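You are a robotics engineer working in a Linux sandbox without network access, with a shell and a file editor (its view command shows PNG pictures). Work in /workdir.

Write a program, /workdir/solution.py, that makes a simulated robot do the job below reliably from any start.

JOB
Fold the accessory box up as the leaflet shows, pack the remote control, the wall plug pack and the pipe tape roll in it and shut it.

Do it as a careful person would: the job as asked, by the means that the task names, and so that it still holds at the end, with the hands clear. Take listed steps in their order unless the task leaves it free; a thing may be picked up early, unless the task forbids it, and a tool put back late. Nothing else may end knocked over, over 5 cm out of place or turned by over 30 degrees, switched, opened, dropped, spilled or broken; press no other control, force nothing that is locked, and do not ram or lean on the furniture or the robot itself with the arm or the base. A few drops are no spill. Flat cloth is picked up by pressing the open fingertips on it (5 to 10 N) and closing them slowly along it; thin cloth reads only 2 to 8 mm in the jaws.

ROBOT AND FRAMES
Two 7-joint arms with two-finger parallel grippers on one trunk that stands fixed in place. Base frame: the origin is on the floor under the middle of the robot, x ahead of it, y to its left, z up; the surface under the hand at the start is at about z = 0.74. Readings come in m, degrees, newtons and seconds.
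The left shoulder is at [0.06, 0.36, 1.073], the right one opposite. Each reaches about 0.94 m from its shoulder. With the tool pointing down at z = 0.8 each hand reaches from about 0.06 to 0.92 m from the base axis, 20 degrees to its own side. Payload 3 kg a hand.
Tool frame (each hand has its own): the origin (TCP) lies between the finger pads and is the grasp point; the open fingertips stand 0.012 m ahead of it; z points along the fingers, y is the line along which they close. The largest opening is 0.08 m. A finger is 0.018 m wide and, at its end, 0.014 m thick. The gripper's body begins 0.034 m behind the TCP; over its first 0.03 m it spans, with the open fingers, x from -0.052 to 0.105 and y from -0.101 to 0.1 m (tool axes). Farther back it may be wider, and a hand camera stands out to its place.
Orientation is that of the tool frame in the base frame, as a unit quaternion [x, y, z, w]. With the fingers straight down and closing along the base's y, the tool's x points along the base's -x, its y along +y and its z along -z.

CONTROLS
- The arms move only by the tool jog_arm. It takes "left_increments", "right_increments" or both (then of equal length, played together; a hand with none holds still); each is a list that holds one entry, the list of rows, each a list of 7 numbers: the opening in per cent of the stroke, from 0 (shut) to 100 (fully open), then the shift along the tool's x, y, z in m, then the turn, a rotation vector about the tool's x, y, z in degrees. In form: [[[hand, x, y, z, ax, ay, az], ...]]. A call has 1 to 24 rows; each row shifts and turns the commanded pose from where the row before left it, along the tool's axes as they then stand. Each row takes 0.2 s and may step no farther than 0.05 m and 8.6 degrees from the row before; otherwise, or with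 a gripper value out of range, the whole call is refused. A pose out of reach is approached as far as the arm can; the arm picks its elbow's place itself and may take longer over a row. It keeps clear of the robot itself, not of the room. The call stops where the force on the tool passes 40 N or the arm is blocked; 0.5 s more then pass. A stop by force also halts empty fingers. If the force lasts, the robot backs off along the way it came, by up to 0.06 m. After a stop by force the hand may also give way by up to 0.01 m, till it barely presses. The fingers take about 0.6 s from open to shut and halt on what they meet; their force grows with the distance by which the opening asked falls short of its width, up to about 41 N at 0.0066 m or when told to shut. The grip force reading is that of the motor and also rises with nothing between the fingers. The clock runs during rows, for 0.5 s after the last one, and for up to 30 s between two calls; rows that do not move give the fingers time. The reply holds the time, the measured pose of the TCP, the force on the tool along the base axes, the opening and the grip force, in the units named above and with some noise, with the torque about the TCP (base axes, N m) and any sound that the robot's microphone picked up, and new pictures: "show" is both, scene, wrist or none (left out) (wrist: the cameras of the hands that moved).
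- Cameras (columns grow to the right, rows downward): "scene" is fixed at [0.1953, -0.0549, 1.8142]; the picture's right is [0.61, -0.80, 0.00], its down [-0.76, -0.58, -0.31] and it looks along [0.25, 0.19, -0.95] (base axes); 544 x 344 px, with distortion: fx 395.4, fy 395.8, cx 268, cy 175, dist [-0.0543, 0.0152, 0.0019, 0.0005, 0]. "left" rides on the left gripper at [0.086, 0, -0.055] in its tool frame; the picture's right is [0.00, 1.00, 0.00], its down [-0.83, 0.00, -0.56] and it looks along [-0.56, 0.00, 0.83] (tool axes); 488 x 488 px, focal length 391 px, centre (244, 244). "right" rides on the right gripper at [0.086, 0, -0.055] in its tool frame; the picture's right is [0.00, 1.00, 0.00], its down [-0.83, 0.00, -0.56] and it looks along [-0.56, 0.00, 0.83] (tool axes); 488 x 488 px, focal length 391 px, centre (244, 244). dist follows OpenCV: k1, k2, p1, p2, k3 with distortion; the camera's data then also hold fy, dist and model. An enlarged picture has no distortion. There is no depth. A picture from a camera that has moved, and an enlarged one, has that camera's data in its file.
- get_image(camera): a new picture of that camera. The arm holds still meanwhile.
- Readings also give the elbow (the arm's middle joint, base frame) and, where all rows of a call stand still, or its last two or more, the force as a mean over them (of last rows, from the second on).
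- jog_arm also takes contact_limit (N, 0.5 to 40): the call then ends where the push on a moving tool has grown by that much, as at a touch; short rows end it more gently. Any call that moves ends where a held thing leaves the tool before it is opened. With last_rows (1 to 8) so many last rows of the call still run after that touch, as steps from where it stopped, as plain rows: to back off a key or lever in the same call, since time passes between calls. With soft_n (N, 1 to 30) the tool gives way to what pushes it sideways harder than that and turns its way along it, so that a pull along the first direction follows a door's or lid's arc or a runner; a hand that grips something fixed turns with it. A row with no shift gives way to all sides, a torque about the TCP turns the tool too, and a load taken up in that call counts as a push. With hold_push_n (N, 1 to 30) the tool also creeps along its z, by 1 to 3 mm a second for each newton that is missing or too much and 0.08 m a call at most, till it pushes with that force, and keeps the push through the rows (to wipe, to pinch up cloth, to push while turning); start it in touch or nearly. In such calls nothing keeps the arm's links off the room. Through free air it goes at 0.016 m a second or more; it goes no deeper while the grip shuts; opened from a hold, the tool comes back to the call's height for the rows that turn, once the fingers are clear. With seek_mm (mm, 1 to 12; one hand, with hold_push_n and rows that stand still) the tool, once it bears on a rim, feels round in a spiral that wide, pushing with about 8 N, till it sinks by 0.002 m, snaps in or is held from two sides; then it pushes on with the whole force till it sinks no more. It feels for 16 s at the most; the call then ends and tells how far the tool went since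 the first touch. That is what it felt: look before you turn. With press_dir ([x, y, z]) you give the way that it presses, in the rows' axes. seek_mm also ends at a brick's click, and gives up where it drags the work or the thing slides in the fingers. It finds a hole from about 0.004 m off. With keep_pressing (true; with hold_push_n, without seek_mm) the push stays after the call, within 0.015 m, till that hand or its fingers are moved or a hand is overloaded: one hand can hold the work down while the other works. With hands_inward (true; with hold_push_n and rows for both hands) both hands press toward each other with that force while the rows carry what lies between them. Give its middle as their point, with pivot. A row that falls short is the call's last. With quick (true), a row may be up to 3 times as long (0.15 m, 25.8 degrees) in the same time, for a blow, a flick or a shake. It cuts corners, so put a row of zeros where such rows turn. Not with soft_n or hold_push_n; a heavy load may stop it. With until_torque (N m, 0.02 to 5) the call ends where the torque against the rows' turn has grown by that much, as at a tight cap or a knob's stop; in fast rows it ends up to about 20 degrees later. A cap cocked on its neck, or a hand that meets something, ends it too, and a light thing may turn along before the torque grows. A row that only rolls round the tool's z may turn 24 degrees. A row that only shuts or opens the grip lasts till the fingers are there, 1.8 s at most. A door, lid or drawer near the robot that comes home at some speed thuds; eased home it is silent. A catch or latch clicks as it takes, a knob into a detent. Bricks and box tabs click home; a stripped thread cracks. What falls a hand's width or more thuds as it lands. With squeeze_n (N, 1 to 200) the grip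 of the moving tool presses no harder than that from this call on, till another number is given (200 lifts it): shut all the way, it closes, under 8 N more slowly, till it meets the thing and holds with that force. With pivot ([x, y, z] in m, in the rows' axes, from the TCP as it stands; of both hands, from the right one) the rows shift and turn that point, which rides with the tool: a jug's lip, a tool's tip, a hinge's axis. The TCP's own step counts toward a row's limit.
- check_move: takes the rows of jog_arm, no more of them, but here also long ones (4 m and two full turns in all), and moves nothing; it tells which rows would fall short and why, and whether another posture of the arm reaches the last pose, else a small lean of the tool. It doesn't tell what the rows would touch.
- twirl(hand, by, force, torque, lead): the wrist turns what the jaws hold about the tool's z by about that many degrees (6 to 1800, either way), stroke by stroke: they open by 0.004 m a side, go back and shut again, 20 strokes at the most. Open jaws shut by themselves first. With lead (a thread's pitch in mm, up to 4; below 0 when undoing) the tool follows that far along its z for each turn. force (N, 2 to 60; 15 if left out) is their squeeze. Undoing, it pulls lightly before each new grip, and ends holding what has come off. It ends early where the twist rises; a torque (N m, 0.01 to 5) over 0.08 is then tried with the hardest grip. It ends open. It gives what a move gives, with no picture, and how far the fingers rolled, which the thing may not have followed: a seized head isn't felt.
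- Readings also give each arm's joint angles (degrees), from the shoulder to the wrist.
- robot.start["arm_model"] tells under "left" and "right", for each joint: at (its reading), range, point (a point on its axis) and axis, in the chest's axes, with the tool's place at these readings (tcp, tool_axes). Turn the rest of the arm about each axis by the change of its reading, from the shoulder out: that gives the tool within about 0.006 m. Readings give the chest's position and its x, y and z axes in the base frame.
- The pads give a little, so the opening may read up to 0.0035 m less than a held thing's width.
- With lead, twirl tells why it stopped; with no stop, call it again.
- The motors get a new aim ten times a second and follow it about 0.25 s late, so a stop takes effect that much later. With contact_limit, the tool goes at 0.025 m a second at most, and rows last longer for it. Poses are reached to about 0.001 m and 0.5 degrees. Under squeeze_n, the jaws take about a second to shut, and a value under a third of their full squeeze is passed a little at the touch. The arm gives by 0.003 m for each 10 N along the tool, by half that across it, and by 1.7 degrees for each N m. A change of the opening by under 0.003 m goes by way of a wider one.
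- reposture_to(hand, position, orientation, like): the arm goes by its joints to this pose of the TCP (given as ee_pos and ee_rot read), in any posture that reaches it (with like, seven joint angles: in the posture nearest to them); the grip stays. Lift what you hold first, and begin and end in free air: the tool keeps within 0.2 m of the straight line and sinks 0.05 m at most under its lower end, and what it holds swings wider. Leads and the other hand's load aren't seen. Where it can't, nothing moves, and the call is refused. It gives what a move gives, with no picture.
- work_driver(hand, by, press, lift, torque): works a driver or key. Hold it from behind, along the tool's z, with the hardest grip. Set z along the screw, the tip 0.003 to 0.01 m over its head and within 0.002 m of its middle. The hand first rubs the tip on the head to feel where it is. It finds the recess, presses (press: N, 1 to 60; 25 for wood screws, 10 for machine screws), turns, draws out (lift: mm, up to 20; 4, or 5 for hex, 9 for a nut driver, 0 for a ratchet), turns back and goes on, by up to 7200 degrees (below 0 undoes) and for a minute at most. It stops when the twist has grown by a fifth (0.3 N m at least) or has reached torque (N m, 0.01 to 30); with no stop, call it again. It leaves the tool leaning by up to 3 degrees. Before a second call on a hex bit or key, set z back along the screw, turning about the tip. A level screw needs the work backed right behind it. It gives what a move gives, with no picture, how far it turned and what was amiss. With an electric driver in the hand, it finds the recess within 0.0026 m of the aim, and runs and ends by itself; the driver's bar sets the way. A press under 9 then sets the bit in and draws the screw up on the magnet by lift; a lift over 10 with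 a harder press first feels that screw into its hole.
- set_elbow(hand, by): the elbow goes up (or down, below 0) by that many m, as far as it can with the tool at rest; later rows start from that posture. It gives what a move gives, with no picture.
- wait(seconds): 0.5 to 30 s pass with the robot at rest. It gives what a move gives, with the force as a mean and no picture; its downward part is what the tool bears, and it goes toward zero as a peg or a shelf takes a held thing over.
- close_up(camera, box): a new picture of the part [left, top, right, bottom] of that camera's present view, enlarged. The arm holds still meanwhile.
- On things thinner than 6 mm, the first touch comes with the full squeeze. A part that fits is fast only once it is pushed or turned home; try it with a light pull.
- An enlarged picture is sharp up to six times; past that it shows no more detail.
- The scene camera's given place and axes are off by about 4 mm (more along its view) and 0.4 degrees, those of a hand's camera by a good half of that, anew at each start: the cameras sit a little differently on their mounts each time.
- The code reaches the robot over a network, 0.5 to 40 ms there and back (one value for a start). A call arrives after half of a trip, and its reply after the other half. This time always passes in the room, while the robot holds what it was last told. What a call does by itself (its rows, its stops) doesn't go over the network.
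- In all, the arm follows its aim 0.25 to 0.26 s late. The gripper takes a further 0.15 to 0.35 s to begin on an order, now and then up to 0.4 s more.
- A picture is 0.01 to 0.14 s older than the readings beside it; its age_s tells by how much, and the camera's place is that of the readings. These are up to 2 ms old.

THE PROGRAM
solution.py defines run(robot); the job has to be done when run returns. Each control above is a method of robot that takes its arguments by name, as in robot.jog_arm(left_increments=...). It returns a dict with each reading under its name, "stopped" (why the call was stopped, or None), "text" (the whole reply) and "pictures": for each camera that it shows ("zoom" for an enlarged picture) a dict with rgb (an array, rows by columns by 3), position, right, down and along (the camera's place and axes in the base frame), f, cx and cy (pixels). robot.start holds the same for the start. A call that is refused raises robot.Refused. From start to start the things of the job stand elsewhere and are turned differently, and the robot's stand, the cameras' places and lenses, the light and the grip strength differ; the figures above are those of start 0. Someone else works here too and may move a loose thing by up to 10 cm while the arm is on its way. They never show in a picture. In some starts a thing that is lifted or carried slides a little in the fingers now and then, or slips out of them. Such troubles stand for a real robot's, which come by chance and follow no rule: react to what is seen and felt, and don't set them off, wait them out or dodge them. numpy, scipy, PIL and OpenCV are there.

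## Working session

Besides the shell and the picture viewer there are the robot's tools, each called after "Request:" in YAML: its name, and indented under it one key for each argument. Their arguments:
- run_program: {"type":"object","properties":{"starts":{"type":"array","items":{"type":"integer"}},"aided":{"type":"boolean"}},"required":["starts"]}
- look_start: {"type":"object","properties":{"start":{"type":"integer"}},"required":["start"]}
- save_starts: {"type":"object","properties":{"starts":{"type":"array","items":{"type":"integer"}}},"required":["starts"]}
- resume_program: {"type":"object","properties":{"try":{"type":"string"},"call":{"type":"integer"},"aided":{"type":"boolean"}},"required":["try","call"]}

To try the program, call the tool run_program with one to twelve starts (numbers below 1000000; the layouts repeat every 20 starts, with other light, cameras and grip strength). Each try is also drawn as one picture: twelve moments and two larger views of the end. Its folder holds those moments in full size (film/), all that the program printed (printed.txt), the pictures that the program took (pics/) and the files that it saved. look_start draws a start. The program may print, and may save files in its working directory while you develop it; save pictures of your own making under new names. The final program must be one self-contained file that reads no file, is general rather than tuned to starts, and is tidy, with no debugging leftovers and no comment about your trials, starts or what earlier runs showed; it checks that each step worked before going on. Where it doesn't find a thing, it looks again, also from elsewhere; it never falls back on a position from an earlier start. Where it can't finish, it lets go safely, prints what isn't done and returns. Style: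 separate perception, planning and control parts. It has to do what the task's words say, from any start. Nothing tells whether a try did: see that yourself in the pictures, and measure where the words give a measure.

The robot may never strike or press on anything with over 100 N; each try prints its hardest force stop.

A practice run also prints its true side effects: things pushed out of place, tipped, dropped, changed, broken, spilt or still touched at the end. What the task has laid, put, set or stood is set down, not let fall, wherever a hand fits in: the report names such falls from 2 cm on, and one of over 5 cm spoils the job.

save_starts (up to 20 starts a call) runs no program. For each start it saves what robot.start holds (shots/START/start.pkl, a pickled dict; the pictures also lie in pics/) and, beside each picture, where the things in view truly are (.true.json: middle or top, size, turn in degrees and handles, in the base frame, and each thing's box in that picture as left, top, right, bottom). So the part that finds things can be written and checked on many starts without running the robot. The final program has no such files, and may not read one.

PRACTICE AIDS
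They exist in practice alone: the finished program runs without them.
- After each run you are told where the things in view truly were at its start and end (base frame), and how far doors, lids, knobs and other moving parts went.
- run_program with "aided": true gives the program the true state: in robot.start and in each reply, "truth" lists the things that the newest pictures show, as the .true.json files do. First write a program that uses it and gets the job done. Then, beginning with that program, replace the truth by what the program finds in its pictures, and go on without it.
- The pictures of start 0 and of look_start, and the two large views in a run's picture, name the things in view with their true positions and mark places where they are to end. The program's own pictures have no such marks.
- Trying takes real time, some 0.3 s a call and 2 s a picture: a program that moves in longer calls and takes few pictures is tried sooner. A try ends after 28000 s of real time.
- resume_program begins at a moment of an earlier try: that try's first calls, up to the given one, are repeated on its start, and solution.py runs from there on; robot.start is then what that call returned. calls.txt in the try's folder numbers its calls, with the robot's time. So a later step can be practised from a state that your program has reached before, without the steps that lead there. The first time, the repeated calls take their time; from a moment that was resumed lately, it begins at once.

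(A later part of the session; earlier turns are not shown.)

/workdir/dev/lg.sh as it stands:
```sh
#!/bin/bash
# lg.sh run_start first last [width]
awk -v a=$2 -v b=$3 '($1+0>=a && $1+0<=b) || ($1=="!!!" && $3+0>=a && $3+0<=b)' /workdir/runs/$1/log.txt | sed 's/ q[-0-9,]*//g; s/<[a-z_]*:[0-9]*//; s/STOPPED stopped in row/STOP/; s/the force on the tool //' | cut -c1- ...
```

Request:
run_program:
  starts: [42,55,33]
  aided: true

```text
start 42: the program ran to its end; ended at 942 s after 472 calls; force stops 1, the hardest at 40 N; side effects: none; picture: runs/045_start42/film.png
truly, at the start (base frame, m): accessory box middle [0.386, 0.0, 0.741], turned -62.0 degrees; remote control middle [0.53, 0.352, 0.749], turned -32.0 degrees; accessory box inside top [0.39, 0.002, 0.743], turned -62.0 degrees; wall plug pack middle [0.491, -0.41, 0.751], turned -62.0 degrees; pipe tape roll middle [0.603, -0.213, 0.752], turned -113.0 degrees; accessory box right inner wall middle [0.482, -0.181, 0.741], turned to 0.0 degrees (shut 90.0, open 0.0); accessory box right wall top middle [0.466, -0.15, 0.741], turned to 0.0 degrees (shut 90.0, open 0.0); accessory box right outer wall middle [0.449, -0.119, 0.741], turned to 0.0 degrees (shut 90.0, open 0.0); accessory box right back ear middle [0.527, -0.07, 0.741], turned to 0.0 degrees (shut 90.0, open 0.0); accessory box right front ear middle [0.365, -0.156, 0.741], turned to -0.0 degrees (shut 90.0, open 0.0); accessory box left lid wing middle [0.496, 0.189, 0.741], turned to 0.0 degrees (shut 90.0, open 0.0); accessory box lid middle [0.549, 0.086, 0.741], turned to -0.0 degrees (shut 90.0, open 0.0); accessory box right lid wing middle [0.604, -0.016, 0.741], turned to 0.0 degrees (shut 90.0, open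 0.0); accessory box tuck flap middle [0.627, 0.127, 0.741], turned to -0.0 degrees (shut 90.0, open 0.0); accessory box left back ear middle [0.408, 0.155, 0.741], turned to 0.0 degrees (shut 90.0, open 0.0); accessory box back wall middle [0.469, 0.043, 0.741], turned to -0.0 degrees (shut 90.0, open 0.0)
truly, at the end (base frame, m): accessory box left wall top middle [0.463, 0.104, 0.805], turned to 80.2 degrees (shut 90.0, open 0.0); accessory box right wall top middle [0.473, -0.097, 0.805], turned to 82.4 degrees (shut 90.0, open 0.0); accessory box left outer wall middle [0.463, 0.107, 0.773], turned to 89.6 degrees (shut 90.0, open 0.0); accessory box left lid wing middle [0.467, 0.093, 0.779], turned to 97.1 degrees (shut 90.0, open 0.0); accessory box left inner wall middle [0.463, 0.1, 0.775], turned to 99.0 degrees (shut 90.0, open 0.0); accessory box right outer wall middle [0.473, -0.1, 0.773], turned to 89.6 degrees (shut 90.0, open 0.0); accessory box right lid wing middle [0.476, -0.085, 0.779], turned to 97.3 degrees (shut 90.0, open 0.0); accessory box right inner wall middle [0.473, -0.093, 0.774], turned to 96.9 degrees (shut 90.0, open 0.0); accessory box right front ear middle [0.435, -0.098, 0.775], turned to 89.9 degrees (shut 90.0, open 0.0); accessory box left front ear middle [0.425, 0.102, 0.775], turned to 89.7 degrees (shut 90.0, open 0.0); accessory box lid middle [0.472, 0.004, 0.802], turned to 94.5 degrees (shut 90.0, open 0.0); accessory box back wall middle [0.531, 0.007, 0.773], turned to 87.7 degrees (shut 90.0, open 0.0); accessory box tuck flap middle [0.411, 0.001, 0.772], turned to 84.5 degrees (shut 90.0, open 0.0); accessory box front wall middle [0.403, 0.0, 0.773], turned to 83.7 degrees (shut 90.0, open 0.0); leaflet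 middle [0.793, 0.022, 0.873], turned -93.0 degrees
truly, parts that move: accessory box right inner wall turns from 90 (shut) to 0 (open) degrees: 0 at the start, 0 to 106.6 on the way, 96.9 at the end; accessory box right wall top turns from 90 (shut) to 0 (open) degrees: 0 at the start, 0 to 98 on the way, 82.4 at the end; accessory box right outer wall turns from 90 (shut) to 0 (open) degrees: 0 at the start, -2.7 to 90.5 on the way, 89.6 at the end; accessory box right back ear turns from 90 (shut) to 0 (open) degrees: 0 at the start, -3.9 to 158.2 on the way, 89.5 at the end; accessory box right front ear turns from 90 (shut) to 0 (open) degrees: -0 at the start, -0 to 162.7 on the way, 89.9 at the end; accessory box left lid wing turns from 90 (shut) to 0 (open) degrees: 0 at the start, -1.2 to 172 on the way, 97.1 at the end; accessory box lid turns from 90 (shut) to 0 (open) degrees: -0 at the start, -90.4 to 94.5 on the way, 94.5 at the end; accessory box right lid wing turns from 90 (shut) to 0 (open) degrees: 0 at the start, 0 to 172 on the way, 97.3 at the end
!!! FAIL 48 ['raise_front_wall', 'pry_front_wall'] stopped in row 8 (left hand): the force on the tool passed its limit at 40 N (the readings are from 
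!!! FAIL 188 ['lock_side_wall', 'press_tabs_home'] INJECTED after squeeze
!!! FAIL 228 ['fold_side_wall', 'lock_side_wall'] INJECTED in roll
!!! FAIL 384 ['release', 'go'] the right hand fell short of its aim
!!! FAIL 407 ['release', 'go'] the right hand fell short of its aim
!!! FAIL 421 ['grip_upright_wall', 'go'] the right hand fell short of its aim
The box is folded, packed and shut.

start 55: the program ran to its end; ended at 735 s after 353 calls; force stops 0; side effects: none; picture: runs/045_start55/film.png
truly, at the start (base frame, m): accessory box middle [0.419, -0.085, 0.741], turned -82.0 degrees; remote control middle [0.452, 0.399, 0.749], turned 161.0 degrees; accessory box inside top [0.423, -0.084, 0.743], turned -82.0 degrees; wall plug pack middle [0.516, -0.469, 0.751], turned -43.0 degrees; pipe tape roll middle [0.591, -0.316, 0.752], turned -72.0 degrees; accessory box left lid wing middle [0.586, 0.056, 0.741], turned to 0.0 degrees (shut 90.0, open 0.0); accessory box left back ear middle [0.491, 0.054, 0.741], turned to 0.0 degrees (shut 90.0, open 0.0); accessory box right inner wall middle [0.448, -0.287, 0.741], turned to 0.0 degrees (shut 90.0, open 0.0); accessory box right wall top middle [0.443, -0.253, 0.741], turned to 0.0 degrees (shut 90.0, open 0.0); accessory box right outer wall middle [0.438, -0.218, 0.741], turned to 0.0 degrees (shut 90.0, open 0.0); accessory box left inner wall middle [0.389, 0.117, 0.741], turned to 0.0 degrees (shut 90.0, open 0.0); accessory box left wall top middle [0.394, 0.083, 0.741], turned to 0.0 degrees (shut 90.0, open 0.0); accessory box left outer wall middle [0.399, 0.049, 0.741], turned to 0.0 degrees (shut 90.0, open 0.0); accessory box lid middle [0.601, -0.058, 0.741], turned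 to -0.0 degrees (shut 90.0, open 0.0); accessory box right front ear middle [0.346, -0.224, 0.741], turned to -0.0 degrees (shut 90.0, open 0.0); accessory box right back ear middle [0.528, -0.198, 0.741], turned to 0.0 degrees (shut 90.0, open 0.0)
truly, at the end (base frame, m): accessory box left wall top middle [0.458, 0.104, 0.805], turned to 81.9 degrees (shut 90.0, open 0.0); accessory box right wall top middle [0.471, -0.096, 0.805], turned to 80.5 degrees (shut 90.0, open 0.0); accessory box left outer wall middle [0.457, 0.107, 0.773], turned to 89.6 degrees (shut 90.0, open 0.0); accessory box left lid wing middle [0.463, 0.093, 0.779], turned to 96.6 degrees (shut 90.0, open 0.0); accessory box left inner wall middle [0.458, 0.1, 0.774], turned to 97.4 degrees (shut 90.0, open 0.0); accessory box right outer wall middle [0.471, -0.1, 0.773], turned to 89.6 degrees (shut 90.0, open 0.0); accessory box right lid wing middle [0.475, -0.085, 0.779], turned to 97.3 degrees (shut 90.0, open 0.0); accessory box right inner wall middle [0.47, -0.093, 0.775], turned to 98.8 degrees (shut 90.0, open 0.0); accessory box right front ear middle [0.433, -0.099, 0.775], turned to 89.6 degrees (shut 90.0, open 0.0); accessory box left front ear middle [0.42, 0.101, 0.775], turned to 89.8 degrees (shut 90.0, open 0.0); accessory box lid middle [0.469, 0.004, 0.802], turned to 95.0 degrees (shut 90.0, open 0.0); accessory box back wall middle [0.527, 0.008, 0.773], turned to 87.2 degrees (shut 90.0, open 0.0); accessory box tuck flap middle [0.407, 0.0, 0.772], turned to 84.0 degrees (shut 90.0, open 0.0); accessory box front wall middle [0.399, -0.001, 0.773], turned to 83.7 degrees (shut 90.0, open 0.0)
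truly, parts that move: accessory box left lid wing turns from 90 (shut) to 0 (open) degrees: 0 at the start, 0 to 172 on the way, 96.6 at the end; accessory box left back ear turns from 90 (shut) to 0 (open) degrees: 0 at the start, -3.7 to 158.5 on the way, 89.5 at the end; accessory box right inner wall turns from 90 (shut) to 0 (open) degrees: 0 at the start, 0 to 118.1 on the way, 98.8 at the end; accessory box right wall top turns from 90 (shut) to 0 (open) degrees: 0 at the start, 0 to 98.7 on the way, 80.5 at the end; accessory box right outer wall turns from 90 (shut) to 0 (open) degrees: 0 at the start, 0 to 90.5 on the way, 89.6 at the end; accessory box left inner wall turns from 90 (shut) to 0 (open) degrees: 0 at the start, 0 to 104.4 on the way, 97.4 at the end; accessory box left wall top turns from 90 (shut) to 0 (open) degrees: 0 at the start, 0 to 97.9 on the way, 81.9 at the end; accessory box left outer wall turns from 90 (shut) to 0 (open) degrees: 0 at the start, -2.6 to 90.5 on the way, 89.6 at the end
!!! FAIL 142 ['lock_side_wall', 'press_tabs_home'] INJECTED after squeeze
!!! FAIL 184 ['fold_side_wall', 'lock_side_wall'] INJECTED in roll
The box is folded, packed and shut.

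start 33: the program ran to its end; ended at 908 s after 431 calls; force stops 1, the hardest at 40 N; side effects: none; picture: runs/045_start33/film.png
truly, at the start (base frame, m): accessory box middle [0.491, -0.05, 0.741], turned -106.0 degrees; remote control middle [0.487, 0.395, 0.749], turned 20.0 degrees; accessory box inside top [0.495, -0.051, 0.743], turned -106.0 degrees; wall plug pack middle [0.726, -0.297, 0.751], turned 158.0 degrees; pipe tape roll middle [0.549, -0.344, 0.752], turned 45.0 degrees; accessory box left inner wall middle [0.546, 0.147, 0.741], turned to 0.0 degrees (shut 90.0, open 0.0); accessory box left wall top middle [0.536, 0.114, 0.741], turned to 0.0 degrees (shut 90.0, open 0.0); accessory box left back ear middle [0.613, 0.048, 0.741], turned to 0.0 degrees (shut 90.0, open 0.0); accessory box left outer wall middle [0.527, 0.08, 0.741], turned to 0.0 degrees (shut 90.0, open 0.0); accessory box left lid wing middle [0.7, 0.011, 0.741], turned to 0.0 degrees (shut 90.0, open 0.0); leaflet middle [0.904, 0.069, 0.873], turned -91.0 degrees; accessory box left front ear middle [0.437, 0.098, 0.741], turned to -0.0 degrees (shut 90.0, open 0.0); accessory box right lid wing middle [0.638, -0.211, 0.741], turned to 0.0 degrees (shut 90.0, open 0.0); accessory box right back ear middle [0.545, -0.197, 0.741], turned to 0.0 degrees (shut 90.0, open 0.0); accessory box right inner wall middle [0.436, -0.246, 0.741], turned to 0.0 degrees (shut 90.0, open 0.0); accessory box right wall top middle [0.445, -0.213, 0.741], turned to 0.0 degrees (shut 90.0, open 0.0)
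truly, at the end (base frame, m): accessory box left wall top middle [0.457, 0.105, 0.805], turned to 81.2 degrees (shut 90.0, open 0.0); accessory box right wall top middle [0.472, -0.095, 0.805], turned to 78.8 degrees (shut 90.0, open 0.0); accessory box left lid wing middle [0.462, 0.095, 0.779], turned to 94.4 degrees (shut 90.0, open 0.0); accessory box left outer wall middle [0.457, 0.108, 0.773], turned to 89.6 degrees (shut 90.0, open 0.0); accessory box left inner wall middle [0.457, 0.101, 0.775], turned to 98.1 degrees (shut 90.0, open 0.0); accessory box right outer wall middle [0.473, -0.099, 0.773], turned to 89.6 degrees (shut 90.0, open 0.0); accessory box right lid wing middle [0.476, -0.084, 0.779], turned to 97.5 degrees (shut 90.0, open 0.0); accessory box right front ear middle [0.435, -0.098, 0.775], turned to 89.6 degrees (shut 90.0, open 0.0); accessory box right inner wall middle [0.472, -0.091, 0.775], turned to 100.4 degrees (shut 90.0, open 0.0); accessory box left front ear middle [0.42, 0.102, 0.775], turned to 89.8 degrees (shut 90.0, open 0.0); accessory box lid middle [0.469, 0.005, 0.802], turned to 94.9 degrees (shut 90.0, open 0.0); accessory box back wall middle [0.528, 0.009, 0.773], turned to 87.3 degrees (shut 90.0, open 0.0); accessory box tuck flap middle [0.408, 0.0, 0.772], turned to 84.2 degrees (shut 90.0, open 0.0); accessory box front wall middle [0.4, 0.0, 0.773], turned to 83.7 degrees (shut 90.0, open 0.0)
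truly, parts that move: accessory box left inner wall turns from 90 (shut) to 0 (open) degrees: 0 at the start, 0 to 110 on the way, 98.1 at the end; accessory box left wall top turns from 90 (shut) to 0 (open) degrees: 0 at the start, 0 to 88.6 on the way, 81.2 at the end; accessory box left back ear turns from 90 (shut) to 0 (open) degrees: 0 at the start, -3.7 to 160.6 on the way, 89.5 at the end; accessory box left outer wall turns from 90 (shut) to 0 (open) degrees: 0 at the start, -2.7 to 90.5 on the way, 89.6 at the end; accessory box left lid wing turns from 90 (shut) to 0 (open) degrees: 0 at the start, 0 to 172 on the way, 94.4 at the end; accessory box left front ear turns from 90 (shut) to 0 (open) degrees: -0 at the start, -0 to 163.4 on the way, 89.8 at the end; accessory box right lid wing turns from 90 (shut) to 0 (open) degrees: 0 at the start, -1.2 to 172 on the way, 97.5 at the end; accessory box right back ear turns from 90 (shut) to 0 (open) degrees: 0 at the start, 0 to 157.2 on the way, 89.5 at the end
!!! FAIL 51 ['raise_front_wall', 'pry_front_wall'] stopped in row 9 (right hand): the force on the tool passed its limit at 40 N (the readings are from
!!! FAIL 200 ['lock_side_wall', 'press_tabs_home'] INJECTED after squeeze
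!!! FAIL 255 ['fold_side_wall', 'lock_side_wall'] INJECTED in roll
The box is folded, packed and shut.
```

```bash
cd /workdir/dev; ./lg.sh 045_start42 366 432 250
```

```text
366 771.1 put_in_box:12 ptr[-19,38,26]y-112 | r [-19.6,38.6,27.8] F[1,0,-1] o49.8
367 772.4 put_in_box:14 box[0,1,1]y-0 ptr[-19,40,15]y-112 rc[38,0,12]y0 wpp[-19,-28,14]y-90 | r [-19.7,39.0,28.0] F[0,0,0] o55.0
368 775.5 put_in_box:15 lw=97 | r [-30.6,-201.1,129.0] F[0,0,0] o55.0
369 778.5 go_to_lookout:3  | r [7.4,-230.3,320.3] F[0,1,0] o55.0
370 779.6 go_to_lookout:5  | r [8.4,-230.1,320.2] F[0,0,0] o80.0
371 780.6 pack:3 
371 SEEN fit 0.99 l -49/? err [-0.4, -0.2] 0.1
371 ITEM pipe tape roll like 0.89 [-0.7, 0.9]
372 782.6 grip_upright_wall:1 box[0,0,1]y0 ptr[-19,39,15]y-112 rc[38,-1,12]y0 wpp[-19,-29,14]y-90 | r [-95.5,-170.0,150.2] F[0,1,0] o80.0
373 784.4 grip_upright_wall:2  | r [-62.3,-47.6,85.9] F[-1,-1,0] o35.7
374 785.3 lower_over_wall:2 
374 SEEN fit 0.98  err [0.4, -0.3] 0.0
375 787.0 lower_over_wall:4  | r [-60.5,-49.3,28.8] F[0,0,0] o35.7
376 789.1 grip_upright_wall:4 box[2,0,2]y0 ptr[-17,39,16]y-112 rc[39,-1,12]y0 wpp[-16,-28,15]y-90 | r [-60.1,-48.9,29.9] F[0,0,0] o2.7
377 789.9 drag:3 box[2,0,2]y1 | r [-60.1,-48.7,29.6] F[0,0,1] o2.7
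378 791.6 push_lid_over:8 box[2,0,2]y0 wpp[-16,-29,15]y-90 | l [163.5,135.2,214.2] F[0,0,0] o79.8
379 793.1 push_lid_over:9  | l [165.0,36.0,157.8] F[0,0,1] o59.8
380 794.1 push_lid_over:9 
381 798.9 push_lid_over:10 l=0 t=62 wpp[-16,-29,14]y-90 | l [41.5,33.7,199.7] F[0,1,0] o50.0
382 800.4 release:3 box[2,0,1]y0 l=-1 ptr[-17,39,15]y-112 | l [42.0,33.8,199.8] F[1,0,1] o50.0 | r [-60.3,-48.9,29.4] F[0,0,0] o36.0
383 801.9 release:5 t=61 | l [42.2,34.2,199.9] F[1,0,2] o50.0 | r [-100.4,-163.5,130.2] F[0,1,0] o36.0
384 802.9 release:5 
!!! FAIL 384 ['release', 'go'] the right hand fell short of its aim
385 803.8 withdraw:13 t=60 | l [40.8,34.9,201.0] F[0,0,0] o50.0
386 804.7 withdraw:16 
387 805.6 withdraw:13  | r [-100.2,-167.1,131.2] F[-1,0,0] o36.0
388 806.6 withdraw:13 
389 807.5 withdraw:16  | r [-99.8,-171.8,132.3] F[0,0,-1] o36.0
390 808.6 withdraw:16 
391 810.0 go_to_lookout:3 box[3,2,1]y1 l=-16 ptr[-17,40,15]y-111 rc[40,2,12]y1 t=55 wpp[-14,-27,14]y-89 | l [10.1,230.0,319.9] F[0,0,-1] o49.5 | r [-99.8,-171.4,132.2] F[0,1,-1] o36.0
392 811.2 go_to_lookout:5  | l [10.2,230.0,320.0] F[0,0,0] o80.1 | r [-99.8,-171.9,132.3] F[0,0,0] o36.0
393 812.7 go_to_lookout:3  | r [9.9,-230.4,320.2] F[0,0,0] o36.0
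394 814.2 go_to_lookout:5  | r [9.8,-230.2,320.1] F[0,0,0] o80.1
395 815.1 look_again:5 
395 SEEN fit 1.00 bw 86/? l -19/-16 t 55/55 fw 89/? err [-0.4, -0.2] -0.2
396 817.4 grip_upright_wall:1 box[0,0,1]y-0 ptr[-19,38,15]y-111 rc[37,-1,12]y1 wpp[-18,-29,14]y-89 | r [-94.4,-170.0,149.9] F[1,0,0] o80.1
397 818.9 grip_upright_wall:2  | r [-62.7,-48.0,84.3] F[1,0,1] o36.2
398 819.8 lower_over_wall:2 
398 SEEN fit 0.90  err [0.5, -0.2] -0.4
399 821.5 lower_over_wall:4 box[1,0,1]y-0 ptr[-18,38,15]y-111 wpp[-17,-29,14]y-89 | r [-64.2,-48.8,29.6] F[1,0,0] o36.2
400 823.6 grip_upright_wall:4 box[-2,-1,2]y-0 ptr[-19,38,16]y-111 rc[36,-2,12]y1 wpp[-19,-29,15]y-89 | r [-63.5,-48.5,30.2] F[0,0,1] o2.8
401 824.3 drag:3 box[0,1,2]y1 ptr[-19,39,16]y-111 rc[37,0,12]y0 wpp[-18,-28,14]y-89 | r [-62.5,-48.0,30.0] F[0,0,0] o2.9
402 825.6 push_lid_over:8 box[0,0,2]y0 ptr[-18,39,16]y-112 rc[37,-1,12]y0 wpp[-18,-28,14]y-90 | l [94.4,134.8,250.5] F[0,0,0] o80.1
403 827.2 push_lid_over:9 l=-17 | l [92.8,36.3,189.6] F[1,1,0] o80.1
404 829.3 push_lid_over:10 l=0 ptr[-19,39,16]y-112 t=58 | l [41.4,34.9,199.1] F[0,0,-1] o50.2
405 830.8 release:3 box[0,0,1]y0 l=-1 ptr[-19,39,15]y-112 | r [-62.5,-48.0,29.9] F[0,0,0] o35.7
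406 832.3 release:5  | r [-98.1,-165.2,129.9] F[0,0,0] o35.7
407 833.3 release:5 
!!! FAIL 407 ['release', 'go'] the right hand fell short of its aim
408 834.2 withdraw:13  | l [42.0,34.6,200.8] F[0,0,0] o50.2
409 835.1 withdraw:16 l=-3 | l [43.2,33.9,202.1] F[0,0,1] o50.2
410 836.1 withdraw:13  | r [-99.0,-168.4,130.5] F[0,0,0] o35.7
411 837.1 withdraw:13 
412 838.0 withdraw:16  | r [-100.8,-172.1,130.9] F[0,-1,0] o35.7
413 839.0 withdraw:16 
414 840.5 go_to_lookout:3 box[1,1,1]y1 l=-16 ptr[-19,40,15]y-111 rc[38,1,12]y1 t=55 wpp[-17,-27,14]y-89 | l [9.7,230.0,319.9] F[0,0,-1] o50.0
415 841.6 go_to_lookout:5  | l [9.9,230.0,320.0] F[0,0,0] o80.0 | r [-100.6,-172.2,131.0] F[0,0,0] o35.7
416 843.3 go_to_lookout:3  | r [9.8,-230.4,320.6] F[0,-1,0] o35.7
417 844.6 go_to_lookout:5  | r [9.8,-230.4,320.2] F[0,0,0] o80.2
418 845.5 look_again:5 
418 SEEN fit 1.00 bw 84/? l -16/-16 t 54/55 fw 90/? err [0.3, -0.7] 0.2
419 847.8 grip_upright_wall:1 box[0,-1,1]y0 ptr[-19,39,15]y-111 rc[37,-1,12]y1 wpp[-18,-28,14]y-89 | r [-94.5,-170.1,150.3] F[1,-1,1] o80.2
420 849.2 grip_upright_wall:2  | l [13.3,228.5,319.7] F[1,0,0] o80.0 | r [-66.2,-45.8,87.7] F[1,0,0] o36.3
421 850.3 grip_upright_wall:2  | l [12.8,228.3,319.9] F[0,0,0] o80.0
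!!! FAIL 421 ['grip_upright_wall', 'go'] the right hand fell short of its aim
422 851.2 withdraw:13  | l [13.5,228.4,321.5] F[-1,0,0] o80.0
423 852.1 withdraw:16 
424 853.0 withdraw:13  | l [13.5,229.4,322.5] F[0,1,0] o80.0 | r [-63.1,-47.8,87.0] F[1,1,0] o36.3
425 854.0 withdraw:13  | l [13.3,228.8,321.8] F[0,0,0] o80.0
426 856.7 withdraw:16  | r [-91.0,-131.3,133.2] F[1,0,0] o36.3
427 857.7 withdraw:16 
428 859.3 go_to_lookout:3  | r [5.6,-231.3,320.1] F[0,0,0] o36.3
429 860.9 go_to_lookout:5  | r [5.7,-231.3,320.0] F[0,0,0] o79.9
430 861.8 look_again:5 
430 SEEN fit 1.00 bw 84/? l -16/-16 t 54/55 fw 90/? err [0.2, -0.8] 0.2
431 864.7 grip_upright_wall:1 ptr[-19,38,15]y-111 wpp[-18,-29,14]y-89 | r [-94.8,-170.2,150.1] F[0,1,1] o79.9
432 866.5 grip_upright_wall:2  | r [-60.2,-50.6,81.6] F[0,0,0] o35.7
```

```bash
cd /workdir/dev; ./lg.sh 045_start42 36 62 230; echo; ./lg.sh 045_start33 42 66 230
```

```text
 36  82.3 pin:3  | l [47.3,-29.2,8.4] F[4,3,27] o0.0
 37  83.6 pin:3 box[1,-1,1]y0 | l [47.4,-29.3,8.4] F[6,1,23] o0.0
 38  85.8 pry_front_wall:12  | l [47.3,-29.3,8.4] F[7,1,23] o0.0 | r [-131.7,-30.3,0.5] F[-5,1,1] o0.0
 39  87.7 pry_front_wall:12  | l [47.3,-29.3,8.4] F[7,1,23] o0.0 | r [-131.5,-30.3,0.6] F[-13,2,4] o0.0
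 40  89.2 pry_front_wall:12  | l [47.6,-29.3,8.4] F[8,1,22] o0.0 | r [-130.8,-30.9,0.7] F[-18,3,6] o0.0
 41  91.3 pry_front_wall:19 box[1,0,2]y0 fw=6 | l [46.5,-29.2,8.4] F[8,1,22] o0.0 | r [-131.2,-31.4,7.0] F[-14,-2,-1] o0.0
 42  93.2 pry_front_wall:19 box[2,-1,2]y0 fw=11 | l [47.2,-29.1,8.5] F[10,0,21] o0.0 | r [-129.8,-31.0,12.5] F[-18,-1,-1] o0.0
 43  95.1 pry_front_wall:19 box[2,-1,2]y0t1 bw=1 fw=15 | l [47.4,-29.0,8.6] F[10,0,22] o0.0 | r [-128.8,-31.1,19.3] F[-17,-2,0] o0.0
 44  97.2 pry_front_wall:19 box[2,-1,1]y0 bw=0 fw=25 | l [47.7,-29.0,8.4] F[11,-1,21] o0.0 | r [-124.6,-31.4,28.0] F[-18,-2,3] o0.0
 45  99.4 pry_front_wall:19 box[3,-1,1]y0 fw=36 | l [47.9,-29.0,8.4] F[11,-2,21] o0.0 | r [-118.0,-31.5,38.6] F[-18,0,8] o0.0
 46 101.5 pry_front_wall:19 fw=46 | l [47.9,-29.0,8.4] F[11,-1,21] o0.0 | r [-110.9,-30.7,47.3] F[-13,-3,8] o0.0
 47 103.6 pry_front_wall:19 box[3,0,1]y0 fw=56 | l [47.9,-28.9,8.4] F[11,-1,21] o0.0 | r [-101.8,-30.9,54.3] F[-13,2,13] o0.0
 48 105.5 pry_front_wall:23 box[-1,2,1]y0 fw=27 | l [47.8,-28.9,8.9] F[0,-1,0] o13.9 | r [-101.4,-30.1,54.3] F[1,0,0] o0.0 STOP 8 (left hand): passed its limit at 40 N (the readings
!!! FAIL 48 ['raise_front_wall', 'pry_front_wall'] stopped in row 8 (left hand): passed its limit at 40 N (the readings are from 
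 49 106.4 withdraw:13 box[0,0,1]y0 | l [47.1,-29.5,9.6] F[0,0,0] o0.1
 50 111.0 withdraw:16  | l [42.2,91.2,151.2] F[0,1,0] o0.1
 51 111.9 withdraw:13  | r [-100.3,-30.3,55.4] F[0,0,0] o0.0
 52 117.2 withdraw:16  | r [-93.2,-28.9,90.1] F[-1,1,1] o0.0
 53 118.3 withdraw:16  | r [-89.0,-29.8,131.8] F[0,0,-1] o0.0
 54 121.8 go_to_lookout:3  | l [148.3,181.3,320.1] F[0,-1,0] o0.1
 55 123.5 go_to_lookout:5  | l [148.2,181.5,319.9] F[0,0,0] o79.8
 56 126.4 go_to_lookout:3  | r [-66.3,-225.2,319.9] F[1,0,0] o0.0
 57 127.7 go_to_lookout:5  | r [-66.2,-225.4,319.9] F[0,0,0] o79.9
 58 128.6 look_again:5 
 58 SEEN fit 0.97 bw 0/? l -0/-0 t 1/? low 0/0 liw 1/0 row -0/0 riw 1/-0 fw 25/? err [-0.4, -0.8] 0.0
 59 133.5 look_over_table:2 box[0,-1,1]y0 | l [96.9,218.2,369.9] F[0,1,0] o79.8
 60 136.3 look_over_table:2  | r [-128.7,-205.2,369.8] F[0,0,0] o79.9
 61 137.0 look_over_table:3 
 62 137.9 look_over_table:4 

 42  93.2 pry_front_wall:12 box[4,0,1]y-1 | l [-129.4,28.5,0.4] F[-15,-2,2] o0.0 | r [49.2,30.2,8.3] F[6,1,23] o0.0
 43  94.5 pry_front_wall:12  | l [-129.3,28.5,0.4] F[-18,1,6] o0.0 | r [49.2,30.2,8.3] F[7,1,23] o0.0
 44  96.7 pry_front_wall:19 box[2,0,1]y0 fw=4 | l [-131.2,28.1,5.2] F[-14,2,-1] o0.0 | r [46.9,29.7,8.2] F[9,1,22] o0.0
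 45  98.6 pry_front_wall:19 box[2,0,2]y0 fw=10 | l [-129.9,28.1,12.0] F[-16,-1,-1] o0.0 | r [47.1,29.7,8.2] F[10,1,22] o0.0
 46 100.5 pry_front_wall:19 box[3,0,2]y-1 fw=16 | l [-127.6,29.1,18.0] F[-20,0,0] o0.0 | r [48.2,29.9,8.3] F[13,2,21] o0.0
 47 102.6 pry_front_wall:19 box[4,0,1]y-1 fw=26 | l [-123.8,29.0,28.7] F[-14,0,2] o0.0 | r [48.2,29.8,8.3] F[13,2,21] o0.0
 48 104.8 pry_front_wall:19 fw=35 | l [-118.4,28.8,37.6] F[-17,1,7] o0.0 | r [48.2,29.8,8.3] F[13,2,21] o0.0
 49 106.9 pry_front_wall:19 fw=47 | l [-110.0,28.7,47.7] F[-15,2,10] o0.0 | r [48.2,29.8,8.3] F[13,2,21] o0.0
 50 109.0 pry_front_wall:19 fw=56 | l [-102.3,28.5,53.5] F[-11,3,10] o0.0 | r [48.2,29.8,8.3] F[12,2,21] o0.0
 51 111.2 pry_front_wall:23 box[3,1,1]y-1 fw=26 | l [-102.6,29.5,54.4] F[0,1,1] o0.0 | r [48.0,29.6,8.8] F[-1,0,0] o7.4 STOP 9 (right hand): passed its limit at 40 N (the reading
!!! FAIL 51 ['raise_front_wall', 'pry_front_wall'] stopped in row 9 (right hand): passed its limit at 40 N (the readings are from
 52 112.1 withdraw:13 box[4,3,1]y-1 | l [-102.8,30.6,56.3] F[0,0,-1] o0.0 | r [48.1,29.5,8.7] F[0,-1,2] o0.0
 53 117.5 withdraw:16 box[5,4,1]y-1 | l [-97.9,29.1,79.1] F[1,-1,1] o0.0
 54 118.8 withdraw:16  | l [-90.9,29.0,129.2] F[0,0,0] o0.0
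 55 119.7 withdraw:13 box[4,4,1]y-1 | r [46.7,29.2,9.5] F[0,0,0] o0.0
 56 124.4 withdraw:16  | r [39.8,-90.4,152.3] F[0,0,0] o0.0
 57 127.7 go_to_lookout:3  | l [-75.6,243.8,319.8] F[-1,0,0] o0.0
 58 129.2 go_to_lookout:5  | l [-75.3,244.2,320.1] F[0,0,0] o80.1
 59 132.8 go_to_lookout:3  | r [49.4,-198.9,320.1] F[0,0,0] o0.0
 60 134.5 go_to_lookout:5  | r [49.4,-198.9,320.2] F[0,0,0] o79.7
 61 135.4 look_again:5 
 61 SEEN fit 0.97 bw -0/? l 0/? t 1/? low -1/0 liw 1/-0 row 0/0 riw -1/-0 fw 25/? err [0.0, 0.4] 0.1
 62 140.0 look_over_table:2 box[0,0,1]y0 | l [-202.7,241.2,369.4] F[1,1,-1] o80.1
 63 142.9 look_over_table:2  | r [-68.2,-219.6,369.5] F[-1,0,0] o79.7
 64 143.6 look_over_table:3 
 65 144.5 look_over_table:4 
 66 147.3 go_to_lookout:3  | l [-79.4,241.7,320.1] F[-1,0,0] o80.1
```

```bash
cd /workdir/dev; diff src_044/50_fold.py src/50_fold.py; diff src_044/40_control.py src/40_control.py; cat lg.sh; grep -E '^(372|373|375|376|377|383|384|387|389|397|399|406|407|412|419|420|421|424|426|428|431|432|433|434|435) ' ../runs/045_start42/log.txt | cut -c1-260
```

```text
16d15
<         self.locked = set()                         # the sides whose walls have clicked home
40a40,46
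>     def is_locked(self, side):
>         """A side wall stays upright only with its tabs in their slots."""
>         return self.is_folded(f'{HAND[side]} outer wall', SIDE_WALL)
> 
>     def note_side_wall(self, side, angles):
>         self.folds.update({f'{HAND[side]} {part}': angle for part, angle in angles.items()})
> 
59c65,66
<             self.holder = None
---
>             side, self.holder = self.holder, None
>             self.lift_off(side)
70c77
<                 arms.back_out(side, self.box.origin[2] + 0.13)
---
>                 arms.back_out(side, self.box.origin[2] + (CLEAR - 10) / 1000)
73a81,85
>     def lift_off(self, side):
>         """Takes a hand straight up off a wall, with its jaws so wide open that the wall springs free."""
>         self.arms.jaws(side, FULL_OPENING)
>         self.arms.shift(self.box, side, (0, 0, max(0.0, CLEAR - self.arms.tip(side, self.box)[2])), 50)
> 
170c182,183
<             loose = [f'{HAND[side]} {part} wall' for side in set(HAND) - self.locked for part in ('outer', 'inner')]
---
>             loose = [f'{HAND[side]} {part} wall' for side in HAND if not self.is_locked(side)
>                      for part in ('outer', 'inner')]
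269a283,285
>         for _ in range(3):
>             if self.arms.width(side) > CARD + 1:
>                 self.arms.jaws(side, 0, rows=4)
278c294
<         if self.holder or self.locked:
---
>         if self.holder or any(map(self.is_locked, HAND)):
321,326d336
<     def renew_hold(self):
<         """Takes out what the front wall has slid in the jaws."""
<         self.arms.jaws(self.holder, 10)
<         self.arms.jaws(self.holder, 0, rows=6)
<         self.check_hold(self.holder, 'front wall')
< 
367c377
<         self.renew_hold()
---
>         self.check_hold(side, 'front wall')
404c414,420
<         if side not in self.locked:
---
>         if not self.is_locked(side):
>             self.lock_side_wall(side)
>         self.note_side_wall(side, LOCKED_SIDE)
>         self.verify({f'{HAND[side]} outer wall': SIDE_WALL, 'back wall': UPRIGHT_WALL}, 'lid')
> 
>     def lock_side_wall(self, side):
>         if self.folds[f'{HAND[side]} wall top'] < CURLED_SIDE['wall top']:
406c422,428
<             self.roll_inner_wall(side)
---
>             way = rolling_straight_flap(side)
>         else:
>             self.reach_for_curled_flap(side)
>             way = rolling_curled_flap(side)
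>         self.note_side_wall(side, CURLED_SIDE)
>         try:
>             self.roll_inner_wall(side, way)
408,413c430,435
<             self.locked.add(side)
<             self.folds.update({f'{HAND[side]} {part}': angle for part, angle in LOCKED_SIDE.items()})
<             self.arms.jaws(side, 26)
<             self.go({side: [astride_side_wall(side, 90), moved(astride_side_wall(side, 140), v=side * 70)]})
<             self.go({-side: self.tipping(0)}, 20)
<         self.verify({f'{HAND[side]} outer wall': SIDE_WALL, 'back wall': UPRIGHT_WALL}, 'lid')
---
>         except Failed:
>             self.lift_off(side)
>             raise
>         self.arms.jaws(side, 26)
>         self.go({side: [astride_side_wall(side, 90), moved(astride_side_wall(side, CLEAR), v=side * 70)]})
>         self.go({-side: self.tipping(0)}, 20)
435,438d456
< 
<     def roll_inner_wall(self, side):
<         """One finger stays behind the outer wall while the other leads the inner wall over and down."""
<         arms, box = self.arms, self.box
440,445c458,470
<         self.go({side: [straddling(side, v, w, 56, 15) for v, w in ((120, 105), (100, 104), (82, 96), (68, 83))]}, 60)
<         self.go({side: [straddling(side, v, w, 56, 15) for v, w in ((60, 68), (56, 56))]}, 40)
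<         arms.bear(box, -side, (0, 0, 3))
<         way = (59, 45, 50, 12), (66, 35, 42, 8), (76, 28, 31, 4)
<         arms.insist(box, side, [straddling(side, *stage) for stage in way], 20)
<         arms.insist(box, side, [straddling(side, 84, 27, 22, 0)] * 2, 20)
---
> 
>     def reach_for_curled_flap(self, side):
>         start = rolling_curled_flap(side)[0]
>         self.jump(side, moved(start, w=80), upright_posture(0))
>         self.go({side: start}, STEADY)
>         self.arms.bear(self.box, -side, (0, 0, 11), within=4)
> 
>     def roll_inner_wall(self, side, way_over):
>         """One finger leads the inner wall over and down while the other comes behind the outer wall."""
>         self.go({side: way_over}, 60)
>         self.go({side: straddling(side, 56, 56, 56, 15)}, 40)
>         self.arms.bear(self.box, -side, (0, 0, 3))
>         self.arms.insist(self.box, side, closing_on_side_wall(side), 20)
448,450c473
<         """The jaws bring the tabs over their slots, then the palm presses the wall's top down till they click."""
<         arms, box = self.arms, self.box
<         arms.clicked = False
---
>         self.arms.clicked = False
453,462c476,477
<                 self.squeeze_side_wall(side)
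<                 arms.jaws(side, opening)
<                 arms.shift(box, side, (0, 0, -8), 6, pause=3)
<                 for push in (20, 27, 32):
<                     if not arms.clicked:
<                         arms.bear(box, side, (0, 0, push), within=4, speed=5, until_click=True)
<                     if not arms.clicked:
<                         arms.insist(box, side, [moved(arms.aim(side, box), u) for u in (-2.5, 2.5, 0, 0, 0)], 6)
<                     if arms.tip(side, box)[2] < 22 and push > 20:
<                         break
---
>                 if self.squeeze_side_wall(side):
>                     self.press_wall_top(side, opening)
464,466c479,481
<                 arms.insist(box, -side, self.tipping(0), 10)
<             arms.unload(box, side, 1, 20)
<             if arms.clicked:
---
>                 self.arms.insist(self.box, -side, self.tipping(0), 10)
>             self.arms.unload(self.box, side, 1, 20)
>             if self.arms.clicked:
471c486
<         """Shuts the jaws on the doubled wall; rising eases its tabs over the floor."""
---
>         """Tells whether the jaws could be shut on the doubled wall; rising eases its tabs over the floor."""
474,475c489,490
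<         for w in (28, 30, 31):
<             if arms.width(side) > 10:
---
>         for w in (28, 30, 31, 32, 33, 34):
>             if 10 < arms.width(side) < 40:
477,478c492,507
<         if not 7 < arms.width(side) < 12:
<             raise Failed(f'the {HAND[side]} inner wall is not between the jaws')
---
>         if not 7 < arms.width(side) < 40:
>             raise Failed(f'the {HAND[side]} inner wall does not hang between the jaws')
>         return arms.width(side) < 12
> 
>     def press_wall_top(self, side, opening):
>         """The jaws keep the tabs over their slots while the palm presses the wall's top down till they click."""
>         arms, box = self.arms, self.box
>         arms.jaws(side, opening)
>         arms.shift(box, side, (0, 0, min(-8.0, 23 - arms.aim(side, box).tip[2])), 6, pause=3)
>         for push in (20, 27, 32):
>             if not arms.clicked:
>                 arms.bear(box, side, (0, 0, push), within=4, speed=5, until_click=True)
>             if not arms.clicked:
>                 arms.insist(box, side, [moved(arms.aim(side, box), u) for u in (-2.5, 2.5, 0, 0, 0)], 6)
>             if arms.tip(side, box)[2] < 22 and push > 20:
>                 break
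#!/bin/bash
# lg.sh run_start first last [width]
awk -v a=$2 -v b=$3 '($1+0>=a && $1+0<=b) || ($1=="!!!" && $3+0>=a && $3+0<=b)' /workdir/runs/$1/log.txt | sed 's/ q[-0-9,]*//g; s/<[a-z_]*:[0-9]*//; s/STOPPED stopped in row/STOP/; s/the force on the tool //' | cut -c1-${4:-170}
372 782.6 grip_upright_wall:1<hold:6 box[0,0,1]y0 ptr[-19,39,15]y-112 rc[38,-1,12]y0 wpp[-19,-29,14]y-90 | r [-95.5,-170.0,150.2] F[0,1,0] o80.0 q8,-15,27,164,23,29,-76
373 784.4 grip_upright_wall:2<hold:6  | r [-62.3,-47.6,85.9] F[-1,-1,0] o35.7 q10,14,30,146,-9,19,-43
375 787.0 lower_over_wall:4<grip_upright_wall:3  | r [-60.5,-49.3,28.8] F[0,0,0] o35.7 q20,23,18,143,-21,15,-33
376 789.1 grip_upright_wall:4<hold:6 box[2,0,2]y0 ptr[-17,39,16]y-112 rc[39,-1,12]y0 wpp[-16,-28,15]y-90 | r [-60.1,-48.9,29.9] F[0,0,0] o2.7 q20,23,18,143,-22,15,-32
377 789.9 drag:3<push_lid_over:6 box[2,0,2]y1 | r [-60.1,-48.7,29.6] F[0,0,1] o2.7 q20,23,18,144,-22,14,-32
383 801.9 release:5<push_lid_over:11 t=61 | l [42.2,34.2,199.9] F[1,0,2] o50.0 q7,7,27,132,16,34,-69 | r [-100.4,-163.5,130.2] F[0,1,0] o36.0 q1,-12,36,164,28,25,-79
384 802.9 release:5<push_lid_over:11 
387 805.6 withdraw:13  | r [-100.2,-167.1,131.2] F[-1,0,0] o36.0 q1,-13,36,165,28,25,-79
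389 807.5 withdraw:16  | r [-99.8,-171.8,132.3] F[0,0,-1] o36.0 q1,-13,35,165,28,26,-80
397 818.9 grip_upright_wall:2<hold:6  | r [-62.7,-48.0,84.3] F[1,0,1] o36.2 q10,14,30,146,-9,19,-44
399 821.5 lower_over_wall:4<grip_upright_wall:3 box[1,0,1]y-0 ptr[-18,38,15]y-111 wpp[-17,-29,14]y-89 | r [-64.2,-48.8,29.6] F[1,0,0] o36.2 q20,23,18,143,-22,15,-34
406 832.3 release:5<push_lid_over:11  | r [-98.1,-165.2,129.9] F[0,0,0] o35.7 q1,-12,35,164,28,25,-79
407 833.3 release:5<push_lid_over:11 
412 838.0 withdraw:16  | r [-100.8,-172.1,130.9] F[0,-1,0] o35.7 q1,-13,34,165,28,25,-80
419 847.8 grip_upright_wall:1<hold:6 box[0,-1,1]y0 ptr[-19,39,15]y-111 rc[37,-1,12]y1 wpp[-18,-28,14]y-89 | r [-94.5,-170.1,150.3] F[1,-1,1] o80.2 q7,-15,28,164,23,29,-78
420 849.2 grip_upright_wall:2<hold:6  | l [13.3,228.5,319.7] F[1,0,0] o80.0 q11,-20,6,140,3,60,-74 | r [-66.2,-45.8,87.7] F[1,0,0] o36.3 q9,13,31,147,-9,19,-43
421 850.3 grip_upright_wall:2<hold:6  | l [12.8,228.3,319.9] F[0,0,0] o80.0 q11,-20,6,140,3,60,-74
424 853.0 withdraw:13  | l [13.5,229.4,322.5] F[0,1,0] o80.0 q11,-20,6,140,3,61,-74 | r [-63.1,-47.8,87.0] F[1,1,0] o36.3 q9,13,31,147,-9,19,-43
426 856.7 withdraw:16  | r [-91.0,-131.3,133.2] F[1,0,0] o36.3 q3,-8,35,160,21,25,-72
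428 859.3 go_to_lookout:3<go_to_lookouts:3  | r [5.6,-231.3,320.1] F[0,0,0] o36.3 q11,-20,7,140,3,60,-75
431 864.7 grip_upright_wall:1<hold:6 ptr[-19,38,15]y-111 wpp[-18,-29,14]y-89 | r [-94.8,-170.2,150.1] F[0,1,1] o79.9 q7,-15,27,164,23,29,-78
432 866.5 grip_upright_wall:2<hold:6  | r [-60.2,-50.6,81.6] F[0,0,0] o35.7 q10,14,29,147,-9,18,-45
433 867.5 grip_upright_wall:2<hold:6 
434 868.5 lower_over_wall:2<grip_upright_wall:3 
434 SEEN fit 1.00  err [0.9, -0.8] -0.1
435 870.2 lower_over_wall:4<grip_upright_wall:3 box[1,-1,1]y-0 ptr[-18,39,15]y-111 rc[38,-2,12]y1 wpp[-18,-28,14]y-89 | r [-62.8,-47.9,29.2] F[0,1,0] o35.7 q21,23,17,144,-22,14,-33
```

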